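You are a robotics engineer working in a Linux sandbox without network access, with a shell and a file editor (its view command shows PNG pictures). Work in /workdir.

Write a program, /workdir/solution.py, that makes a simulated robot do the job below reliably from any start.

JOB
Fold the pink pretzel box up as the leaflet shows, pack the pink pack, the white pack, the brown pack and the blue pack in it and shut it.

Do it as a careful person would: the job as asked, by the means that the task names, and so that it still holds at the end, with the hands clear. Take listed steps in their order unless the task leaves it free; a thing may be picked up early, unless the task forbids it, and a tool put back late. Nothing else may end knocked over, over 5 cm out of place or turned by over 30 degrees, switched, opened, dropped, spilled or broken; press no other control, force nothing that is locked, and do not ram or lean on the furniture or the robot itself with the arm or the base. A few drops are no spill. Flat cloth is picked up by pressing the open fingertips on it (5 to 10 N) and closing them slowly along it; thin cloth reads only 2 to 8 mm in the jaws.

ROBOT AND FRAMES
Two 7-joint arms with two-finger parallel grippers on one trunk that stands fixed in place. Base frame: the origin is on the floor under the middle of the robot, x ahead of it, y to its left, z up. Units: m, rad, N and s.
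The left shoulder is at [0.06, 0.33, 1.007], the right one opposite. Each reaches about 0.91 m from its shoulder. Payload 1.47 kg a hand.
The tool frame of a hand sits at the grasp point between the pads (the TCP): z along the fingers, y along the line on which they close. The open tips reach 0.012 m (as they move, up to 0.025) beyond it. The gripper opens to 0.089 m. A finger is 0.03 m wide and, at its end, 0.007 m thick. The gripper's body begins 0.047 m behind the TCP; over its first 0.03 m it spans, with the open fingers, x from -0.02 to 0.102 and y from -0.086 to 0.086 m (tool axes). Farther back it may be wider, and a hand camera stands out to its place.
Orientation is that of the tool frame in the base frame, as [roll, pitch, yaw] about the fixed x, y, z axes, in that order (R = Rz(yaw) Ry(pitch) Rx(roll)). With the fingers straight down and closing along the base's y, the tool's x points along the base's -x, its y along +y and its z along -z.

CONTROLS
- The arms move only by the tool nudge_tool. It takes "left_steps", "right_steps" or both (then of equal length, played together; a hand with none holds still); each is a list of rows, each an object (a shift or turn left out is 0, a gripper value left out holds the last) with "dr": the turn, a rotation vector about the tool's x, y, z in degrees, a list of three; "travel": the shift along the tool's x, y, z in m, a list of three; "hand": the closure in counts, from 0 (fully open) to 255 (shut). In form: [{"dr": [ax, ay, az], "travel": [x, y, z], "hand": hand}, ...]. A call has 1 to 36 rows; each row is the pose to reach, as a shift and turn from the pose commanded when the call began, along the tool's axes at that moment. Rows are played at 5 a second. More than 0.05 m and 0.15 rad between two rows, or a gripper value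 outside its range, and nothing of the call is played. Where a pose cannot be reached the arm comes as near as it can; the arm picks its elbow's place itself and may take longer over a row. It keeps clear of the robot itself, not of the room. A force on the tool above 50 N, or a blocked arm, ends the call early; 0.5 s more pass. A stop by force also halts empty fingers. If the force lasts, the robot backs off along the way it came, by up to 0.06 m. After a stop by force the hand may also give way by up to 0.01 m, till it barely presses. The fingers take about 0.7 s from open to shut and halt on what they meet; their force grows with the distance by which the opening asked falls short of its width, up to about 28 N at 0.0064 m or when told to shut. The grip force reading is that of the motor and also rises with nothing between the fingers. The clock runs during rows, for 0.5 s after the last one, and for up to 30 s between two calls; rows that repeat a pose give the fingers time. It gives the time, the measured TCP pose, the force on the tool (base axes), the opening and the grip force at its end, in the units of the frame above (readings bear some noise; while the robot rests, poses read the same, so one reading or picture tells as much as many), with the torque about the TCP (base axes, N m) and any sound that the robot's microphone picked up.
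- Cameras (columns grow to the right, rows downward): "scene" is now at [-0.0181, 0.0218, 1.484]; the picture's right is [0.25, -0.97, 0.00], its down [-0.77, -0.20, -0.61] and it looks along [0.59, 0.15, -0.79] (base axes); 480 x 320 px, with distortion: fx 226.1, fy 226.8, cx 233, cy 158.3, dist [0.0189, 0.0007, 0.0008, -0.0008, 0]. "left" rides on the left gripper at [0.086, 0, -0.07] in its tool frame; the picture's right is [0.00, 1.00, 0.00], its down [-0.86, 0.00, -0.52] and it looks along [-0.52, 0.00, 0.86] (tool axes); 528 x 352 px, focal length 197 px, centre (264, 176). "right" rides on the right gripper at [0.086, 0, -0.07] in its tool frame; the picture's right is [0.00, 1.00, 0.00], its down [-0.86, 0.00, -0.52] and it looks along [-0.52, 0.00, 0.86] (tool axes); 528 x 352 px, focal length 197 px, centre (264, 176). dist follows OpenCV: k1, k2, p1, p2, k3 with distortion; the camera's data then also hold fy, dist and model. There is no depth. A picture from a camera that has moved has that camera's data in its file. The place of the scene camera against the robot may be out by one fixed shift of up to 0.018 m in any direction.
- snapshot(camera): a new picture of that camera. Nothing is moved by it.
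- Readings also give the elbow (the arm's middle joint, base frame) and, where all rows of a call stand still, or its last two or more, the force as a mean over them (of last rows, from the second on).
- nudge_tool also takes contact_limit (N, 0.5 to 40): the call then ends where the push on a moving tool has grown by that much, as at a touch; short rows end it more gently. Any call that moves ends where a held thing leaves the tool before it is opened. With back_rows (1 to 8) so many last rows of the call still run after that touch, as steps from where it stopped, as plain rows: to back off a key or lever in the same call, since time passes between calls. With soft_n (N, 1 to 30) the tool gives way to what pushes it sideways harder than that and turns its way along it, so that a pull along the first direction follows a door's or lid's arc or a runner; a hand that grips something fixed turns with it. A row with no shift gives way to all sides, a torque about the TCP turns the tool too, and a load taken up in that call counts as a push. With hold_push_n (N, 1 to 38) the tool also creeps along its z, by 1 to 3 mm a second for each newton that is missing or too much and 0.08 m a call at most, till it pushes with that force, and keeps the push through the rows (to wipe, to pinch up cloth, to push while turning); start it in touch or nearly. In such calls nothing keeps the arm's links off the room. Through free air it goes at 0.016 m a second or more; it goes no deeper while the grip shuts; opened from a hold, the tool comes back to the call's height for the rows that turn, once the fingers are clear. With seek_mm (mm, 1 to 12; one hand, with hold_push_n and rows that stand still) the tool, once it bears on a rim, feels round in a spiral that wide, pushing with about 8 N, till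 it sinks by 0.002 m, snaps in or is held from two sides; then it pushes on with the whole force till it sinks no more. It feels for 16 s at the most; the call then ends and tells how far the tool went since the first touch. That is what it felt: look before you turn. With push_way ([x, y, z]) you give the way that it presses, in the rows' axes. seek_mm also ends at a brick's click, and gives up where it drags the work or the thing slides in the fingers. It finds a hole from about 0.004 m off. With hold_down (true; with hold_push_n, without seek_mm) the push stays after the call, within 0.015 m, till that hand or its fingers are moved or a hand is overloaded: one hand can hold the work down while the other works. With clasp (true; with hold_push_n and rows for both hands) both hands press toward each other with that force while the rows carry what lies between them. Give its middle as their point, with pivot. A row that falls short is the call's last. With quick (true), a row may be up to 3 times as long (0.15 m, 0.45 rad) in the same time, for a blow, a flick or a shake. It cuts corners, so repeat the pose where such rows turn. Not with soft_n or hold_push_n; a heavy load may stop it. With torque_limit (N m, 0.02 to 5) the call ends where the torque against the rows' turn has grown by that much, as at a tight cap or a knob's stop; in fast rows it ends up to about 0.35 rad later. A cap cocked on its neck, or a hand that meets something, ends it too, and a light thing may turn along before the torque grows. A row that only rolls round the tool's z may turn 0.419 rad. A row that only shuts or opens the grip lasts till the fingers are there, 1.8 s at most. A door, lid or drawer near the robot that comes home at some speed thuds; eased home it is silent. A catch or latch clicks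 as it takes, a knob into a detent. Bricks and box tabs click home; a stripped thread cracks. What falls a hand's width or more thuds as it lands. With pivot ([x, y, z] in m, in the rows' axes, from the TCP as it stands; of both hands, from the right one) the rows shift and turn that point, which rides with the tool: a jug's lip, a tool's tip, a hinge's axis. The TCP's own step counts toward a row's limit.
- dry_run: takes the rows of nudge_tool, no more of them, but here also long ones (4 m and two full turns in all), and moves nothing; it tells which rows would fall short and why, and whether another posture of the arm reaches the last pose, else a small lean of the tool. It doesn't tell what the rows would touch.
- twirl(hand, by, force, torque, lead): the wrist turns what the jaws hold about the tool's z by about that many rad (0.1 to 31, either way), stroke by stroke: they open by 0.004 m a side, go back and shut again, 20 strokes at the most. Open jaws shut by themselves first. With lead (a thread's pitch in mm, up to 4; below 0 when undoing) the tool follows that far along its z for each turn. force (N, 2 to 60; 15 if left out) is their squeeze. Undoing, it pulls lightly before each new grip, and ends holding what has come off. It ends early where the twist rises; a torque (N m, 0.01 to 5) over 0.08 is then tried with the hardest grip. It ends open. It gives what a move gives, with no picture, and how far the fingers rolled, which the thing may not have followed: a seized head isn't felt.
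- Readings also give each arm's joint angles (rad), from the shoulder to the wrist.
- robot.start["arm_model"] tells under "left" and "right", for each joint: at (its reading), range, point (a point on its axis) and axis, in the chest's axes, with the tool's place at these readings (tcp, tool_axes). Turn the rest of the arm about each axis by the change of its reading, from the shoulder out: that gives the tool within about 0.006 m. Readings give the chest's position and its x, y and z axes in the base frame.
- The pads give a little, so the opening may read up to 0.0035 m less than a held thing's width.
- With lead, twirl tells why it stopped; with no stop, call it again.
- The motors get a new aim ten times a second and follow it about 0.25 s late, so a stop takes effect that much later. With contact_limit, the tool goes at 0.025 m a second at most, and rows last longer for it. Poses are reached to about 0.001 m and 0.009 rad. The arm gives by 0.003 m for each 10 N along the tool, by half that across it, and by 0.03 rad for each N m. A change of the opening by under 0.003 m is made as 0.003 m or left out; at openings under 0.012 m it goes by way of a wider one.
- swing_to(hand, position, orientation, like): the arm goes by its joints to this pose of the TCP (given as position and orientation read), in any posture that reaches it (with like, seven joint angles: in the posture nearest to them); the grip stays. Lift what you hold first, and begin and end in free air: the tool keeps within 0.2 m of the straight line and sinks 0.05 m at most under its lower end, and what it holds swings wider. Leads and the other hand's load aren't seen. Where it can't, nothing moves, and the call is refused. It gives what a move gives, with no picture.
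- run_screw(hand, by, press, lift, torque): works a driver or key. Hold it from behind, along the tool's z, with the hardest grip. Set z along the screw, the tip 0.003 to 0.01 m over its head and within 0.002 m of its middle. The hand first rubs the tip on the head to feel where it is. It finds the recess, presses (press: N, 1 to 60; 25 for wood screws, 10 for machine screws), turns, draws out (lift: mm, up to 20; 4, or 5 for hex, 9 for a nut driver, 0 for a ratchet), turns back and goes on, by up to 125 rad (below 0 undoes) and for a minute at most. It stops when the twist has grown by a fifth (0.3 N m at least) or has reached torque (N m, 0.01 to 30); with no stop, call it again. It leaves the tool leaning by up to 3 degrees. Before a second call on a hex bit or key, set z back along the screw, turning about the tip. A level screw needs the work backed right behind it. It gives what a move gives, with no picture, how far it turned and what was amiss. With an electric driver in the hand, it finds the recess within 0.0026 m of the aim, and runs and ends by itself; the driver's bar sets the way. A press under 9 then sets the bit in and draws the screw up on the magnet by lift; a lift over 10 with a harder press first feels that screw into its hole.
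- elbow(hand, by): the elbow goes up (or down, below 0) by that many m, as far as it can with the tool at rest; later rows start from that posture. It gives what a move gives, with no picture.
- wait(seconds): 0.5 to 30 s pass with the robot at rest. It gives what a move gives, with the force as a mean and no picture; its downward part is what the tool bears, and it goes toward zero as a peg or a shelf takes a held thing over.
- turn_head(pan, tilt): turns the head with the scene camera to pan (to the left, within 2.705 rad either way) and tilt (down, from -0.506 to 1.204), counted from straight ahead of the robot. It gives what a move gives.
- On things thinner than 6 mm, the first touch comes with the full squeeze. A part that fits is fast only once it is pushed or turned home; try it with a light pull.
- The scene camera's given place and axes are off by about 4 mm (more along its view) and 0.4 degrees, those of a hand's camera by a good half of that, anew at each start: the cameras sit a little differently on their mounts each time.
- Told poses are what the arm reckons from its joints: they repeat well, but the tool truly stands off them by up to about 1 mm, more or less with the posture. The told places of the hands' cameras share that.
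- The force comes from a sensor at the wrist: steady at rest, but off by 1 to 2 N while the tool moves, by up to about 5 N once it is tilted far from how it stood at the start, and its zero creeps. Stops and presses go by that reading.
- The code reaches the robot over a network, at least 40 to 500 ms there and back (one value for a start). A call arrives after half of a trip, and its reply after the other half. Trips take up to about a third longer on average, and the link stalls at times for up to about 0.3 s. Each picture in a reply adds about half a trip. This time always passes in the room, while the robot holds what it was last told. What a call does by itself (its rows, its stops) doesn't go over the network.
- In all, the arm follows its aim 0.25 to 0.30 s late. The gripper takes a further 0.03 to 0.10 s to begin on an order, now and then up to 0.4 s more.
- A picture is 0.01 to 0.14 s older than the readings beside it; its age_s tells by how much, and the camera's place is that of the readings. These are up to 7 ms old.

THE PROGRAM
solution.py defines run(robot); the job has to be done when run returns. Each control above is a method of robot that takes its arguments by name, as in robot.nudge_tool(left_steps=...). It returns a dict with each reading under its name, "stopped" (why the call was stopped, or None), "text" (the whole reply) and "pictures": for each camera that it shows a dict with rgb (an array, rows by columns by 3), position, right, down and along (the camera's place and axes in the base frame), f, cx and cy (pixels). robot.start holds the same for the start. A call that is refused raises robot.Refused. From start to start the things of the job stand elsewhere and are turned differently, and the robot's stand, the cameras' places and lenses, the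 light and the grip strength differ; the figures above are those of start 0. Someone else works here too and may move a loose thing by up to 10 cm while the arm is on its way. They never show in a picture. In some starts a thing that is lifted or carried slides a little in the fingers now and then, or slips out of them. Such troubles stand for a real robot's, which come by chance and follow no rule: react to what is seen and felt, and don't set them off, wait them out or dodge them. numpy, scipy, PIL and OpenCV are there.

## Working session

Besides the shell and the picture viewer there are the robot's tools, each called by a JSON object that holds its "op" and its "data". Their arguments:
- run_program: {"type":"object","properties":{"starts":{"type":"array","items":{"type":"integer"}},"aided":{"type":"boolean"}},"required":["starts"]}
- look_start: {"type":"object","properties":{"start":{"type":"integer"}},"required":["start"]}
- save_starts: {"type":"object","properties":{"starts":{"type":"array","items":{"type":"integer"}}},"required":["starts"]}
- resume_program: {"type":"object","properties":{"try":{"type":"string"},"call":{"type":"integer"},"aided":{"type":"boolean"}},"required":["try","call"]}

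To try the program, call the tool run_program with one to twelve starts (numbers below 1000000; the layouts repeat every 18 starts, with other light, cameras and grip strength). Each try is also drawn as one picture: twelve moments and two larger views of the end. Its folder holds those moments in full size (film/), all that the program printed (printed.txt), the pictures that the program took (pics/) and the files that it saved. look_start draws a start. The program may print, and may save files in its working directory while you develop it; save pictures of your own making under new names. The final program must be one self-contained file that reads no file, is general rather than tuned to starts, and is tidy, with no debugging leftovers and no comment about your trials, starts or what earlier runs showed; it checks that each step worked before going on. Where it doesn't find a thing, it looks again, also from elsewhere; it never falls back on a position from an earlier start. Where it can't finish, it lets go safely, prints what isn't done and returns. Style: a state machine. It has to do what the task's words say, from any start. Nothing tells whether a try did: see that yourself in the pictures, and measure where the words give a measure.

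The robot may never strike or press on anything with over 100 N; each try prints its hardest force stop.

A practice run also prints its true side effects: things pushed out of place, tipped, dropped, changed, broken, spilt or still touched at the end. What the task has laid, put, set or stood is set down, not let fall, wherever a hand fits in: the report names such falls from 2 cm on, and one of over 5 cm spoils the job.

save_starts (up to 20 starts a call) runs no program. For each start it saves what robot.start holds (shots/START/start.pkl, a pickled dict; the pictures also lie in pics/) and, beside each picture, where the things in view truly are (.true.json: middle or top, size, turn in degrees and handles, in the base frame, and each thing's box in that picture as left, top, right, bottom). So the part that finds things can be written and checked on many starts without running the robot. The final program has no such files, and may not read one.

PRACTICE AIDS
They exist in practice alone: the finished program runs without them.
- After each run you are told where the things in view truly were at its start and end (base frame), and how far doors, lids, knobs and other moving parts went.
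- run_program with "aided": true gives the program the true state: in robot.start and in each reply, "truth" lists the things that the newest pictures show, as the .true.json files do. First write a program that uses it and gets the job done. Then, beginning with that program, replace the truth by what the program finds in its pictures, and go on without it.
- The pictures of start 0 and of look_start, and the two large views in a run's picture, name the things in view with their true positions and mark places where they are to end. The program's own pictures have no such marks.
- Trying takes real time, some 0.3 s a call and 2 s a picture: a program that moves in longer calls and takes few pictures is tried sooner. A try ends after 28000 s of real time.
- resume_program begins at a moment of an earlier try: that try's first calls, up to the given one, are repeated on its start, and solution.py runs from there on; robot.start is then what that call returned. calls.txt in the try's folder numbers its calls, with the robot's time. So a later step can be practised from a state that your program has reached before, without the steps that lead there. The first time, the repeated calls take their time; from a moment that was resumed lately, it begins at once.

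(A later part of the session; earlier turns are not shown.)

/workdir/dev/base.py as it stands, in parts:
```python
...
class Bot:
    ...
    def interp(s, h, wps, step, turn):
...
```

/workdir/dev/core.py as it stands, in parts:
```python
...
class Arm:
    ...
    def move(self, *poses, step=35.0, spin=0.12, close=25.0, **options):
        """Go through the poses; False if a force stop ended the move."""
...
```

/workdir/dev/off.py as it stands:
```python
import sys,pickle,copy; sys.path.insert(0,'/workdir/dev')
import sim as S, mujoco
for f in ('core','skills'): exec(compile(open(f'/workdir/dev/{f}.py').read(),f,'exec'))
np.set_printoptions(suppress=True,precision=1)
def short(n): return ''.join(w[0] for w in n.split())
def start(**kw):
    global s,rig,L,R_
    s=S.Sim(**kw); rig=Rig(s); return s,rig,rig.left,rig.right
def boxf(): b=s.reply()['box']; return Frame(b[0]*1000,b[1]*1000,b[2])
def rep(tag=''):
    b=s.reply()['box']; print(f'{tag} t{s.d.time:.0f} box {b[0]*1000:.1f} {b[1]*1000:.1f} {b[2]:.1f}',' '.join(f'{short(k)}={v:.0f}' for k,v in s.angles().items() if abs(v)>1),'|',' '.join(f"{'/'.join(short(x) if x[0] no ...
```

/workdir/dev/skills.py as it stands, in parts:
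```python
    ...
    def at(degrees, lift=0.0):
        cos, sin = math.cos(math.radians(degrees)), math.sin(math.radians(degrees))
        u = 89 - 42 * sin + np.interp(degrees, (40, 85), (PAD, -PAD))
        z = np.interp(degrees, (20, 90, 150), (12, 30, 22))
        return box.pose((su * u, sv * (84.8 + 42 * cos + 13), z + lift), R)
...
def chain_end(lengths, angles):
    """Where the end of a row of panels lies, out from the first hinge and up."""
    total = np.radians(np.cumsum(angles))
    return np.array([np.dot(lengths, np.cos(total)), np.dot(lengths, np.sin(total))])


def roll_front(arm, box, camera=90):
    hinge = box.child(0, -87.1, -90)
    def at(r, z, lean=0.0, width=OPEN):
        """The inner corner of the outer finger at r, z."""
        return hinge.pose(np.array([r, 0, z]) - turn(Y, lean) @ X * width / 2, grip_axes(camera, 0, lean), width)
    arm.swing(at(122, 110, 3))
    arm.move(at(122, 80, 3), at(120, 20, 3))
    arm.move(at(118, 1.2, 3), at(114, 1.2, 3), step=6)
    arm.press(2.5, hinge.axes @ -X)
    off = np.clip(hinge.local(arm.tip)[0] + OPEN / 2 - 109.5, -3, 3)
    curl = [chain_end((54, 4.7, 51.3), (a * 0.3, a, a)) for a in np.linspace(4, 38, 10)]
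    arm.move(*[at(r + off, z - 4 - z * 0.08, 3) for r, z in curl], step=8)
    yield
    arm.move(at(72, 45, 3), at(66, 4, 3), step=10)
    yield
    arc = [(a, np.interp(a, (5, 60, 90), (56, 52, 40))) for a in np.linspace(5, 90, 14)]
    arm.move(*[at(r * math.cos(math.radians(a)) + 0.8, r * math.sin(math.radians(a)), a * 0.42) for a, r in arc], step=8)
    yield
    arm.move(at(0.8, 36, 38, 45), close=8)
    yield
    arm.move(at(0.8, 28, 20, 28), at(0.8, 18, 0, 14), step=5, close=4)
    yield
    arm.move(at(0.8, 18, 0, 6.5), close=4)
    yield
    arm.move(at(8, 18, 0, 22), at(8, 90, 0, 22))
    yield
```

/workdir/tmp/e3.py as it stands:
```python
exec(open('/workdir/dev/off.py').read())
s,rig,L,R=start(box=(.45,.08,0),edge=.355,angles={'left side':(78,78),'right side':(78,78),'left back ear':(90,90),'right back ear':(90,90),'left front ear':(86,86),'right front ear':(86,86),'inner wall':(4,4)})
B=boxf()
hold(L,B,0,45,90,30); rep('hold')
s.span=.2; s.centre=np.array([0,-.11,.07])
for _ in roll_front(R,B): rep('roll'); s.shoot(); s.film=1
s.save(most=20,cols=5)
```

View /workdir/tmp/a.png

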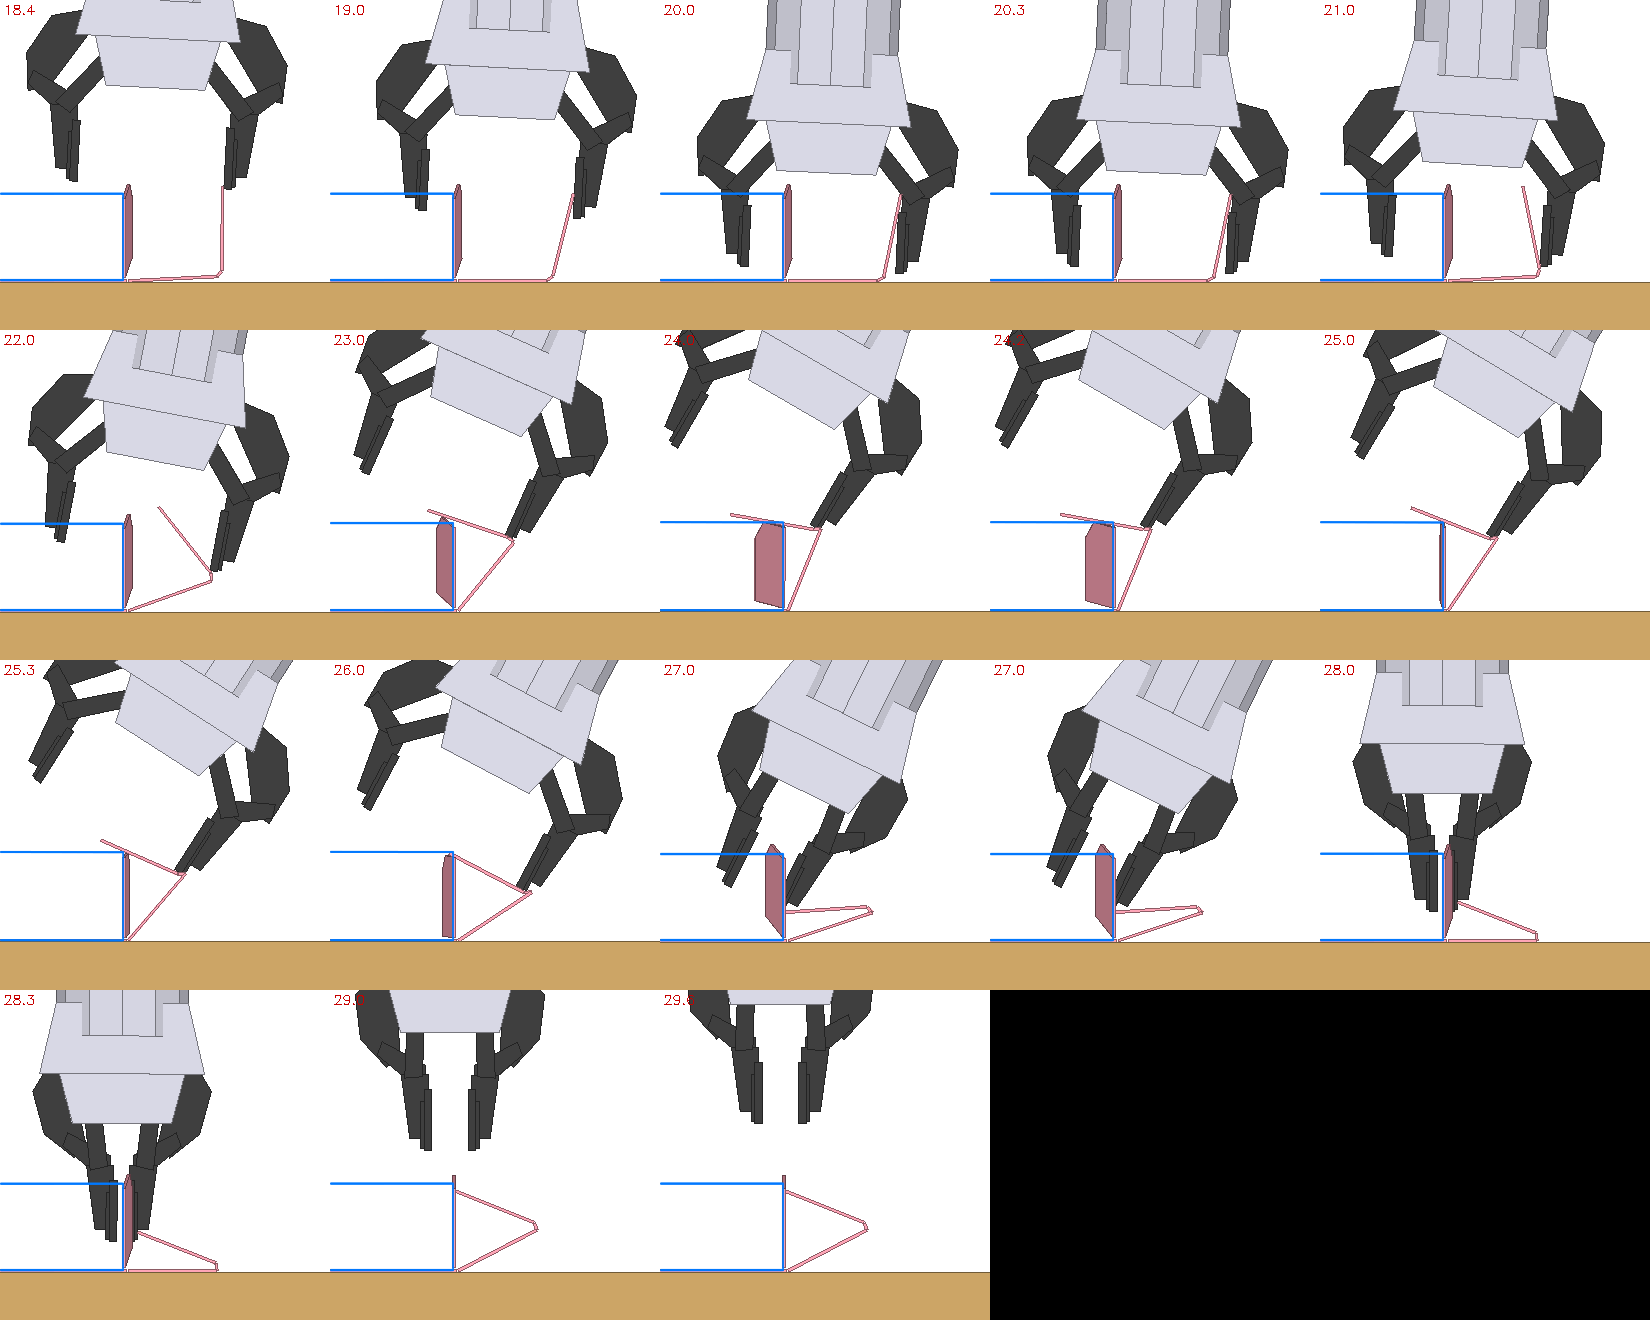

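```bash
cd /workdir; python3 - <<'EOF'
s=open('dev/skills.py').read()
a=s.index("    curl = [chain_end((54, 4.7, 51.3), (a * 0.3"); b=s.index("    arm.move(at(0.8, 36, 38, 45)")
s=s[:a]+'''    arm.move(*[at(r + off, z, 3) for r, z in ((108, 6), (104, 19), (91, 45), (71, 71), (53, 83))], step=8)
    yield
    arm.move(at(55, 70, 3), at(0, 70, 3), step=10)
    yield
    arm.move(at(40, 85, 3), at(100, 85, 20), at(85, 45, 25), at(55, 10, 25), step=15)
    yield
    arc = [(a, np.interp(a, (12, 60, 90), (50, 44, 38))) for a in np.linspace(12, 90, 12)]
    arm.move(*[at(r * math.cos(math.radians(a)) + 0.8, r * math.sin(math.radians(a)), 25 + (a - 12) * 0.2) for a, r in arc], step=8)
    yield
'''+s[b:]
open('dev/skills.py','w').write(s)
EOF
sed -i 's/most=20/most=25/' tmp/e3.py; time python3 tmp/e3.py
```

```text
hold t7 box 450.0 79.6 0.0 ls=78 lfe=86 lbe=90 rs=78 rfe=86 rbe=90 iw=3 | Lfin/f:20.6 
roll t18 box 450.0 79.2 0.0 ls=78 lfe=86 lbe=90 rs=78 rfe=86 rbe=90 fw=32 wt=28 iw=26 | Lfin/f:20.4 Rfin/iw:9.3 
roll t20 box 450.0 79.2 0.0 ls=78 lfe=86 lbe=90 rs=78 rfe=86 rbe=90 fw=42 wt=55 iw=50 | Lfin/f:19.9 Rfin/iw:0.6 
roll t23 box 450.0 79.2 0.0 ls=78 lfe=86 lbe=90 rs=78 rfe=86 rbe=90 fw=4 wt=67 iw=32 | Lfin/f:19.9 Rfin/iw:8.3 
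roll t26 box 450.0 79.3 0.0 ls=77 lfe=101 lbe=90 rs=77 rfe=101 rbe=90 fw=25 wt=89 iw=57 | Lfin/f:20.1 Rfin/iw:8.0 iw/lfe:0.9 iw/rfe:0.9 
roll t28 box 450.0 79.2 0.0 ls=78 lfe=89 lbe=90 rs=78 rfe=89 rbe=90 fw=20 wt=89 iw=60 | Lfin/f:20.0 iw/lfe:0.5 iw/rfe:0.5 Rfin/iw:1.4 
roll t30 box 450.0 79.2 0.0 ls=79 lfe=88 lbe=90 rs=79 rfe=88 rbe=90 fw=13 wt=93 iw=74 | Lfin/f:19.9 iw/lfe:0.1 iw/rfe:0.1 Rfin/iw:1.0 
roll t31 box 450.0 79.2 0.0 ls=78 lfe=88 lbe=90 rs=78 rfe=88 rbe=90 fw=13 wt=93 iw=74 | Lfin/f:19.8 Rfin/iw:0.9 
roll t32 box 450.0 79.1 0.0 ls=78 lfe=86 lbe=90 rs=78 rfe=86 rbe=90 fw=14 wt=54 iw=37 | Lfin/f:19.8 Rfin/iw:1.1 
real	0m9.495s
user	0m9.385s
sys	0m0.128s
```

View /workdir/tmp/a.png

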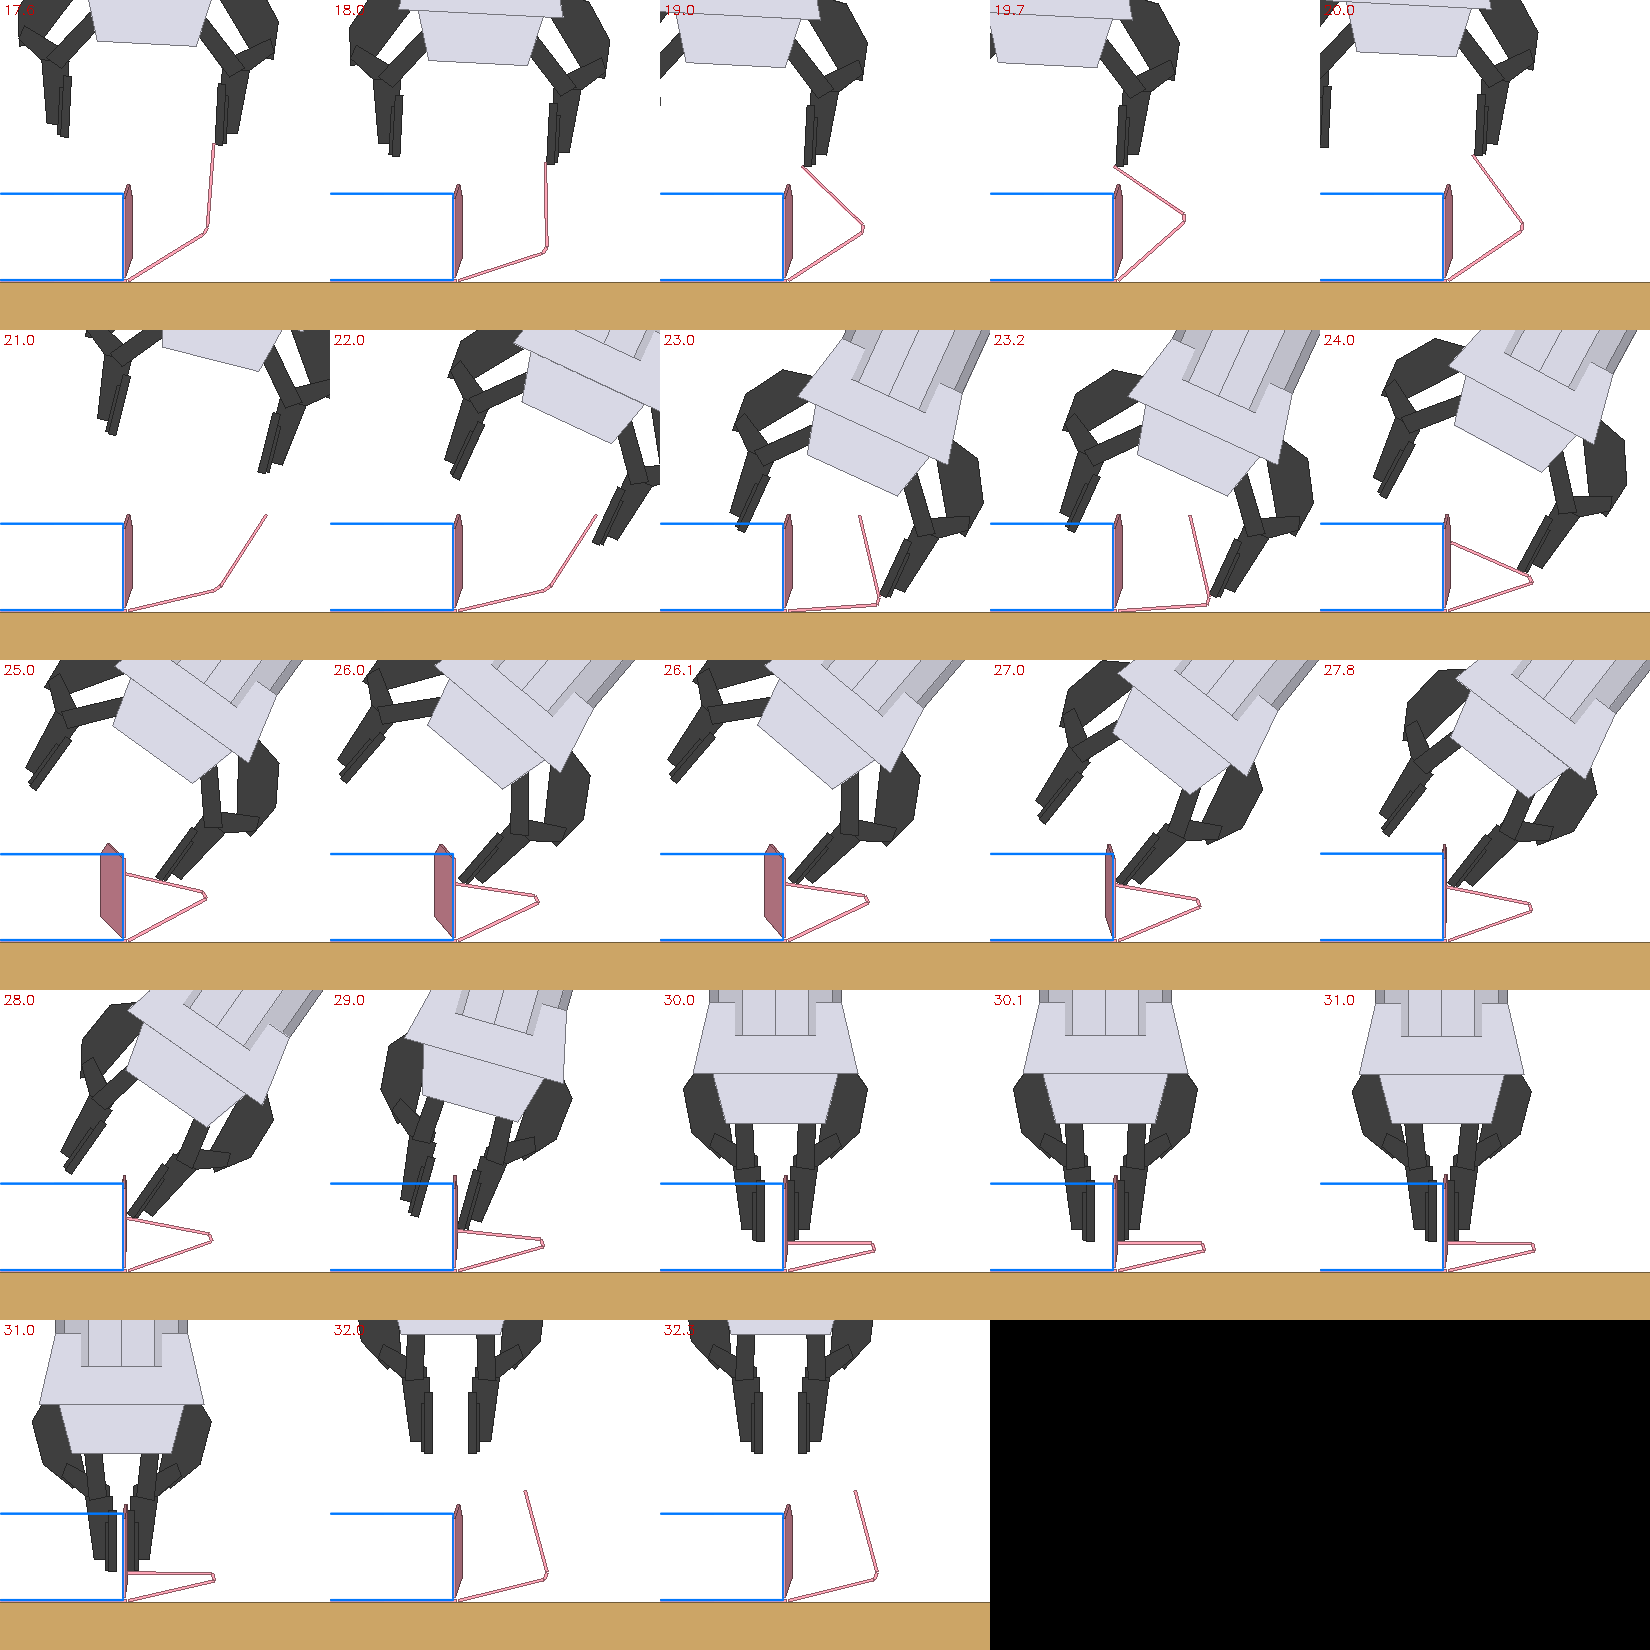

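```bash
cd /workdir; python3 - <<'EOF'
s=open('dev/skills.py').read()
a=s.index("    arm.move(at(55, 70, 3)"); b=s.index("    arm.move(at(0.8, 36, 38, 45)")
s=s[:a]+'''    arm.move(at(85, 85, 3), at(122, 60, 3), at(118, 22, 3), step=20)
    arm.move(at(116, 11, 3), at(104, 12, 3), at(90, 38, 3), at(70, 58, 3), at(48, 73, 3), at(20, 77, 3, 70), at(-6, 71, 3, 55), step=8)
    yield
    arm.move(at(30, 85, 3), at(70, 95, 20), at(105, 70, 30), at(100, 22, 30), step=20)
    yield
    arm.move(at(90, 8, 30), at(52, 8, 30), step=8)
    yield
    arc = [(a, np.interp(a, (12, 60, 90), (46, 42, 38))) for a in np.linspace(15, 90, 12)]
    arm.move(*[at(r * math.cos(math.radians(a)) + 0.8, r * math.sin(math.radians(a)), 30 + (a - 15) * 0.13) for a, r in arc], step=8)
    yield
'''+s[b:]
open('dev/skills.py','w').write(s)
EOF
sed -i 's/s.film=1/s.film=1.5/' tmp/e3.py; time python3 tmp/e3.py
```

```text
hold t7 box 450.0 79.6 0.0 ls=78 lfe=86 lbe=90 rs=78 rfe=86 rbe=90 iw=3 | Lfin/f:20.6 
roll t18 box 450.0 79.2 0.0 ls=78 lfe=86 lbe=90 rs=78 rfe=86 rbe=90 fw=32 wt=28 iw=26 | Lfin/f:20.4 Rfin/iw:9.3 
roll t24 box 450.0 79.1 0.0 ls=78 lfe=86 lbe=90 rs=78 rfe=86 rbe=90 fw=63 wt=47 iw=40 | Lfin/f:19.9 Rfin/iw:1.0 
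roll t27 box 450.0 79.1 0.0 ls=78 lfe=86 lbe=90 rs=78 rfe=86 rbe=90 fw=26 wt=19 iw=15 | Lfin/f:19.8 Rfin/iw:0.7 
roll t29 box 450.0 79.1 0.0 ls=78 lfe=86 lbe=90 rs=78 rfe=86 rbe=90 fw=18 wt=36 iw=32 | Lfin/f:19.7 Rbody/iw:0.9 
roll t32 box 450.1 79.2 0.0 ls=78 lfe=92 lbe=90 rs=78 rfe=92 rbe=90 fw=91 wt=19 iw=16 | Lfin/f:20.0 Rbody/iw:4.1 Rfin/wt:5.8 Rfin/fw:1.7 iw/lfe:0.1 iw/rfe:0.1 
roll t34 box 450.1 79.6 0.0 ls=78 lfe=86 lbe=90 rs=78 rfe=86 rbe=90 fw=78 wt=-58 iw=113 | Lfin/f:20.2 fw/lfe:0.6 fw/rfe:0.6 Rfin/fw:29.0 Rfin/iw:22.4 
roll t36 box 450.1 79.8 0.1 ls=89 lfe=91 lbe=90 rs=89 rfe=92 rbe=90 fw=73 wt=-40 iw=151 | Lfin/f:20.5 Rfin/fw:28.6 Rfin/iw:23.5 Rfin/wt:26.0 iw/lfe:0.6 iw/rfe:0.6 
roll t37 box 450.1 79.8 0.1 ls=90 lfe=88 lbe=90 rs=90 rfe=88 rbe=90 fw=68 wt=-15 iw=131 | Lfin/f:20.4 iw/lfe:0.9 iw/rfe:0.9 Rfin/wt:28.1 Rfin/iw:19.3 fw/lfe:0.4 fw/rfe:0.4 
roll t38 box 450.1 79.1 0.0 ls=78 lfe=86 lbe=90 rs=78 rfe=86 rbe=90 fw=46 wt=-3 iw=82 | Lfin/f:84.2 iw/lfe:0.7 iw/rfe:0.7 Rfin/wt:28.3 Rfin/iw:36.7 fw/lfe:0.2 fw/rfe:0.3 
real	0m10.401s
user	0m10.471s
sys	0m0.075s
```

View /workdir/tmp/a.png

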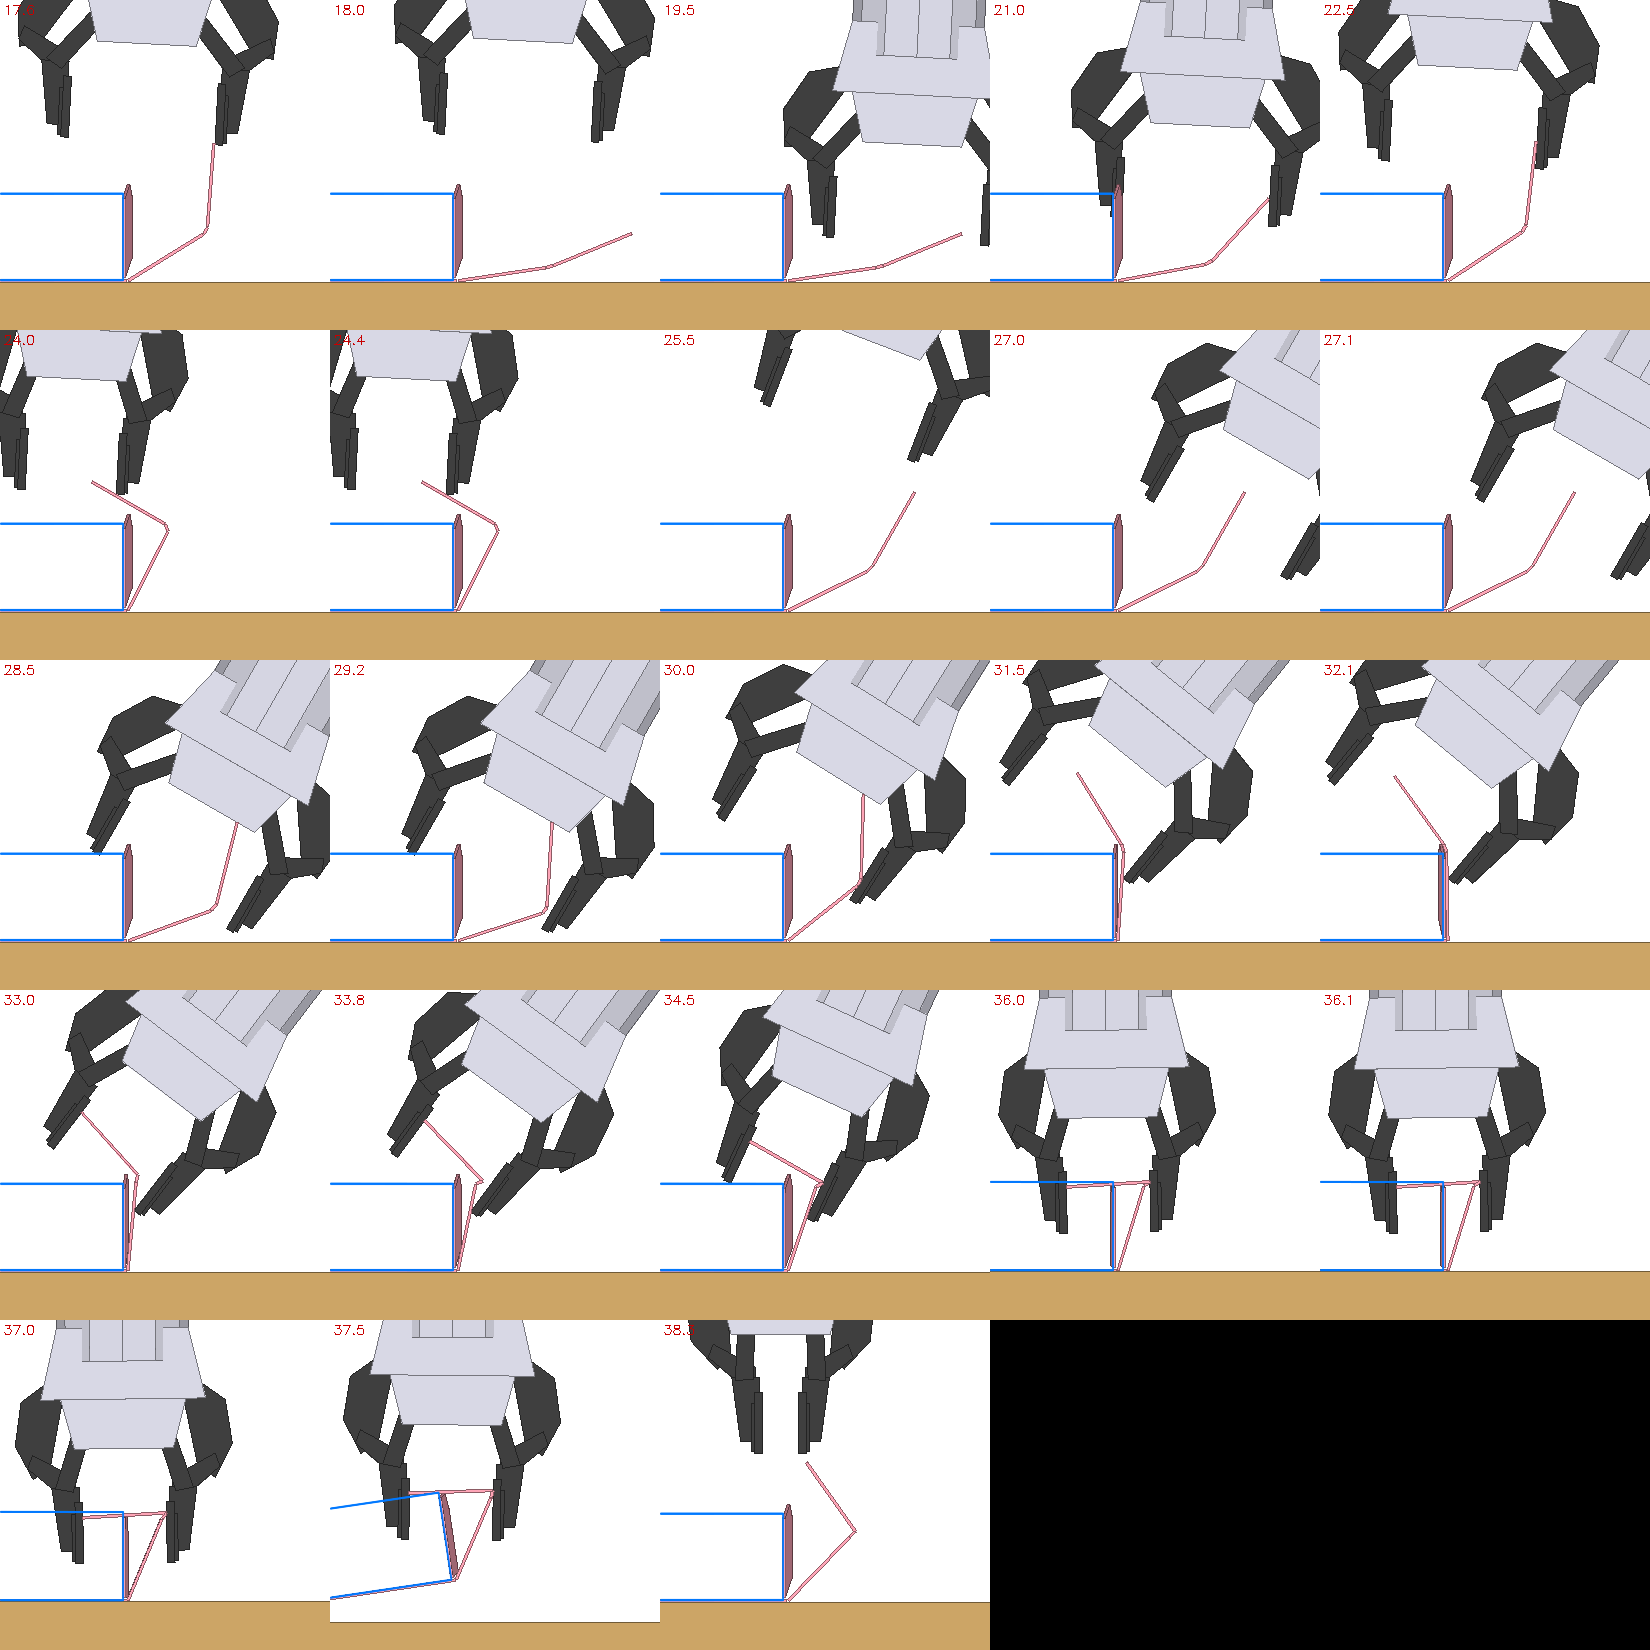

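```bash
cd /workdir && ls -la . dev tmp && cat dev/core.py
```

```text
.:
total 48
drwxr-xr-x  8 agent agent 4096 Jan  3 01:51 .
drwxr-xr-x 22 root  root  4096 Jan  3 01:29 ..
drwxr-xr-x  2 agent agent 4096 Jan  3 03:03 dev
drwxr-xr-x  2 agent agent 4096 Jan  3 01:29 pics
drwxr-xr-x 15 agent agent 4096 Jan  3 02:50 runs
drwxr-xr-x 20 agent agent 4096 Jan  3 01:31 shots
-rw-r--r--  1 agent agent 8234 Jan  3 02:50 solution.py
drwxr-xr-x  3 agent agent 4096 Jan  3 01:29 start0
drwxr-xr-x  2 agent agent 4096 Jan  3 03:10 tmp

dev:
total 76
drwxr-xr-x 2 agent agent  4096 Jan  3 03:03 .
drwxr-xr-x 8 agent agent  4096 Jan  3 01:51 ..
-rw-r--r-- 1 agent agent  6206 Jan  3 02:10 base.py
-rw-r--r-- 1 agent agent  7370 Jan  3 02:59 core.py
-rw-r--r-- 1 agent agent  1197 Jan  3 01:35 geo.py
-rw-r--r-- 1 agent agent  1270 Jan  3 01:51 kin.py
-rw-r--r-- 1 agent agent  1121 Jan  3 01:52 maps.py
-rw-r--r-- 1 agent agent   523 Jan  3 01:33 mont.py
-rw-r--r-- 1 agent agent   783 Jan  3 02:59 off.py
-rw-r--r-- 1 agent agent  1055 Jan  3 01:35 ortho.py
-rw-r--r-- 1 agent agent 13962 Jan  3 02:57 sim.py
-rw-r--r-- 1 agent agent  5089 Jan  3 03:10 skills.py
-rw-r--r-- 1 agent agent  2028 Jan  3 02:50 t1.py

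tmp:
total 5124
drwxr-xr-x 2 agent agent    4096 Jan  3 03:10 .
drwxr-xr-x 8 agent agent    4096 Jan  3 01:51 ..
-rw-r--r-- 1 agent agent  269699 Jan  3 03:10 a.png
-rw-r--r-- 1 agent agent 3735481 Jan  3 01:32 b.png
-rw-r--r-- 1 agent agent     452 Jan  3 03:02 e1.py
-rw-r--r-- 1 agent agent     410 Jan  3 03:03 e2.py
-rw-r--r-- 1 agent agent     423 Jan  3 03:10 e3.py
-rw-r--r-- 1 agent agent  132009 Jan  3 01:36 l0.png
-rw-r--r-- 1 agent agent  131462 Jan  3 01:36 l1.png
-rw-r--r-- 1 agent agent  131554 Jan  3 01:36 l2.png
-rw-r--r-- 1 agent agent  130885 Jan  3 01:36 l3.png
-rw-r--r-- 1 agent agent  132414 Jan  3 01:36 l4.png
-rw-r--r-- 1 agent agent  131700 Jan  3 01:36 l5.png
-rw-r--r-- 1 agent agent  133476 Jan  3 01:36 l6.png
-rw-r--r-- 1 agent agent  132450 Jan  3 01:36 l7.png
-rw-r--r-- 1 agent agent  136107 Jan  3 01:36 l8.png
-rw-r--r-- 1 agent agent     900 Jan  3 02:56 o.py
import math

import cv2
import numpy as np
from scipy.spatial.transform import Rotation

X, Y, Z = np.eye(3)
HANDS = ('left', 'right')
TABLE = 740.0
OPEN = 89.0


def turn(axis, degrees):
    return Rotation.from_rotvec(np.asarray(axis, float) * math.radians(degrees)).as_matrix()


def heading(degrees):
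    return turn(Z, degrees) @ X


def grip_axes(camera, toward=0.0, lean=0.0):
    """Tool axes, fingers down: the camera on heading `camera`, the wrist leaning to heading `toward`."""
    return turn(heading(toward + 90), lean) @ turn(Z, camera) @ np.diag([1.0, -1.0, -1.0])


def tip_reach(width):
    """How far the finger tips stand out beyond the TCP; they swing on an arc."""
    return -30.0 + math.sqrt(55.0 ** 2 - (width / 2 - 9.0) ** 2) + 0.2


class Frame:
    """A place on the table: x, y in mm and a heading in degrees."""

    def __init__(self, x, y, yaw):
        self.x, self.y, self.yaw = x, y, yaw
        self.origin, self.axes = np.array([x, y, TABLE]), turn(Z, yaw)

    def world(self, point):
        return self.origin + np.asarray(point, float) @ self.axes.T

    def local(self, point):
        return (np.asarray(point, float) - self.origin) @ self.axes

    def child(self, u, v, yaw):
        return Frame(*self.world((u, v, 0))[:2], self.yaw + yaw)

    def pose(self, point, axes, width=0.0):
        return self.world(point), self.axes @ axes, width


class Kinematics:
    def __init__(self, start, hand):
        model, chest = start['arm_model'][hand], np.array(start['chest position'])
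        self.rest = np.array(model['at'])
        self.points = (np.array(model['point']) + chest) * 1000
        self.axes = np.array(model['axis']) / np.linalg.norm(model['axis'], axis=1)[:, None]
        self.tcp = (np.array(model['tcp']) + chest) * 1000
        self.tool = np.array(model['tool_axes']).T
        self.sign = -1 if hand == 'left' else 1

    def forward(self, q):
        turns = Rotation.from_rotvec(self.axes * (q - self.rest)[:, None]).as_matrix()
        R, t, points, axes = np.eye(3), np.zeros(3), np.empty((7, 3)), np.empty((7, 3))
        for i in range(7):
            points[i], axes[i] = R @ self.points[i] + t, R @ self.axes[i]
            t, R = t + R @ (self.points[i] - turns[i] @ self.points[i]), R @ turns[i]
        return R @ self.tcp + t, R @ self.tool, points, axes

    def inverse(self, tcp, tool):
        """Joint angles with the elbow up, and the distance in mm by which they miss."""
        bearing = math.atan2(tcp[1] - self.points[0][1], tcp[0] - self.points[0][0])
        q = np.array([self.sign * bearing, 0.3, 0.0, 1.8, 0.0, 1.0, 0.0])
        roll = self.forward(q)[1].T @ tool
        q[6] = self.sign * math.atan2(roll[1, 0] - roll[0, 1], roll[0, 0] + roll[1, 1])
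        free = [0, 1, 3, 4, 5, 6]
        for _ in range(60):
            t, R, points, axes = self.forward(q)
            miss = np.r_[tcp - t, 300 * Rotation.from_matrix(tool @ R.T).as_rotvec()]
            if np.linalg.norm(miss) < 0.2:
                break
            J = np.vstack([np.cross(axes, t - points).T, 300 * axes.T])[:, free]
            dq = np.linalg.solve(J.T @ J + 400 * np.eye(6), J.T @ miss)
            q[free] += dq / max(1, np.abs(dq).max() / 0.4)
        q[6] = (q[6] + math.pi) % (2 * math.pi) - math.pi
        return q, np.linalg.norm(miss)


class Arm:
    """One arm. A pose is (point midway between the finger tips in mm, tool axes, opening in mm)."""

    def __init__(self, rig, hand):
        self.rig, self.hand = rig, hand
        self.kinematics = Kinematics(rig.robot.start, hand) if 'arm_model' in rig.robot.start else None
        self.width = self.opening
        self.resync()

    def reading(self, name):
        return np.array(self.rig.reply[self.hand + '_' + name])

    @property
    def axes(self):
        return Rotation.from_euler('xyz', self.reading('orientation')).as_matrix()

    @property
    def opening(self):
        return float(self.reading('width')) * 1000

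    @property
    def tip(self):
        return self.reading('position') * 1000 + self.axes[:, 2] * tip_reach(self.width)

    @property
    def force(self):
        return self.reading('wrist_force')

    @property
    def pose(self):
        return self.aim, self.aim_axes, self.width

    def resync(self):
        self.aim, self.aim_axes = self.tip, self.axes

    def shifted(self, by, width=None):
        return self.aim + by, self.aim_axes, self.width if width is None else width

    def rows(self, poses):
        tcp0 = self.aim - self.aim_axes[:, 2] * tip_reach(self.width)
        return [{'travel': ((tip - R[:, 2] * tip_reach(width) - tcp0) @ self.aim_axes / 1000).tolist(),
                 'dr': Rotation.from_matrix(self.aim_axes.T @ R).as_rotvec(degrees=True).tolist(),
                 'hand': int(round(255 * (1 - width / OPEN)))} for tip, R, width in poses]

    def subdivide(self, poses, step, spin, close):
        out, (p0, R0, w0) = [], self.pose
        for p1, R1, w1 in poses:
            twist = Rotation.from_matrix(R0.T @ R1).as_rotvec()
            angle = np.linalg.norm(twist)
            n = math.ceil(max(1, np.linalg.norm(p1 - p0) / step, angle / spin, abs(w1 - w0) / close))
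            out += [(p0 + (p1 - p0) * k, R0 @ Rotation.from_rotvec(twist * k).as_matrix(), w0 + (w1 - w0) * k)
                    for k in np.arange(1, n + 1) / n]
            p0, R0, w0 = p1, R1, w1
        return out

    def move(self, *poses, step=35.0, spin=0.12, close=25.0, **options):
        """Go through the poses; False if a force stop ended the move."""
        poses = self.subdivide(poses, step, spin, close)
        for i in range(0, len(poses), 36):
            batch = poses[i:i + 36]
            self.rig.call('nudge_tool', **{self.hand + '_steps': self.rows(batch)}, **options)
            self.aim, self.aim_axes, self.width = batch[-1]
            if self.rig.reply['stopped']:
                self.resync()
                return False
            give = 4 + 0.4 * np.linalg.norm(self.force)
            if 'hold_push_n' in options:
                self.aim = self.tip
            elif np.linalg.norm(self.tip - self.aim) > give:
                print('   SHORT', self.hand, (self.tip - self.aim).round(1), self.rig.reply['text'][-300:])
                self.resync()
        return True

    def press(self, newtons, way, rows=8, **options):
        """Creep along `way` until the tool pushes with that force."""
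        return self.move(*[self.pose] * rows, hold_push_n=newtons,
                         push_way=(np.asarray(way) @ self.aim_axes).tolist(), **options)

    def swing(self, pose):
        tip, R, width = pose
        tcp = tip - R[:, 2] * tip_reach(self.width)
        like = self.kinematics.inverse(tcp, R)[0]
        self.rig.call('swing_to', hand=self.hand, position=(tcp / 1000).tolist(),
                      orientation=Rotation.from_matrix(R).as_euler('xyz').tolist(), like=like.tolist())
        self.aim, self.aim_axes = tip, R


class Rig:
    def __init__(self, robot):
        self.robot, self.reply = robot, robot.start
        self.left, self.right = Arm(self, 'left'), Arm(self, 'right')

    def call(self, control, **arguments):
        self.reply = getattr(self.robot, control)(**arguments)
        return self.reply

    def picture(self, camera):
        return self.call('snapshot', camera=camera)['pictures'][camera]
```

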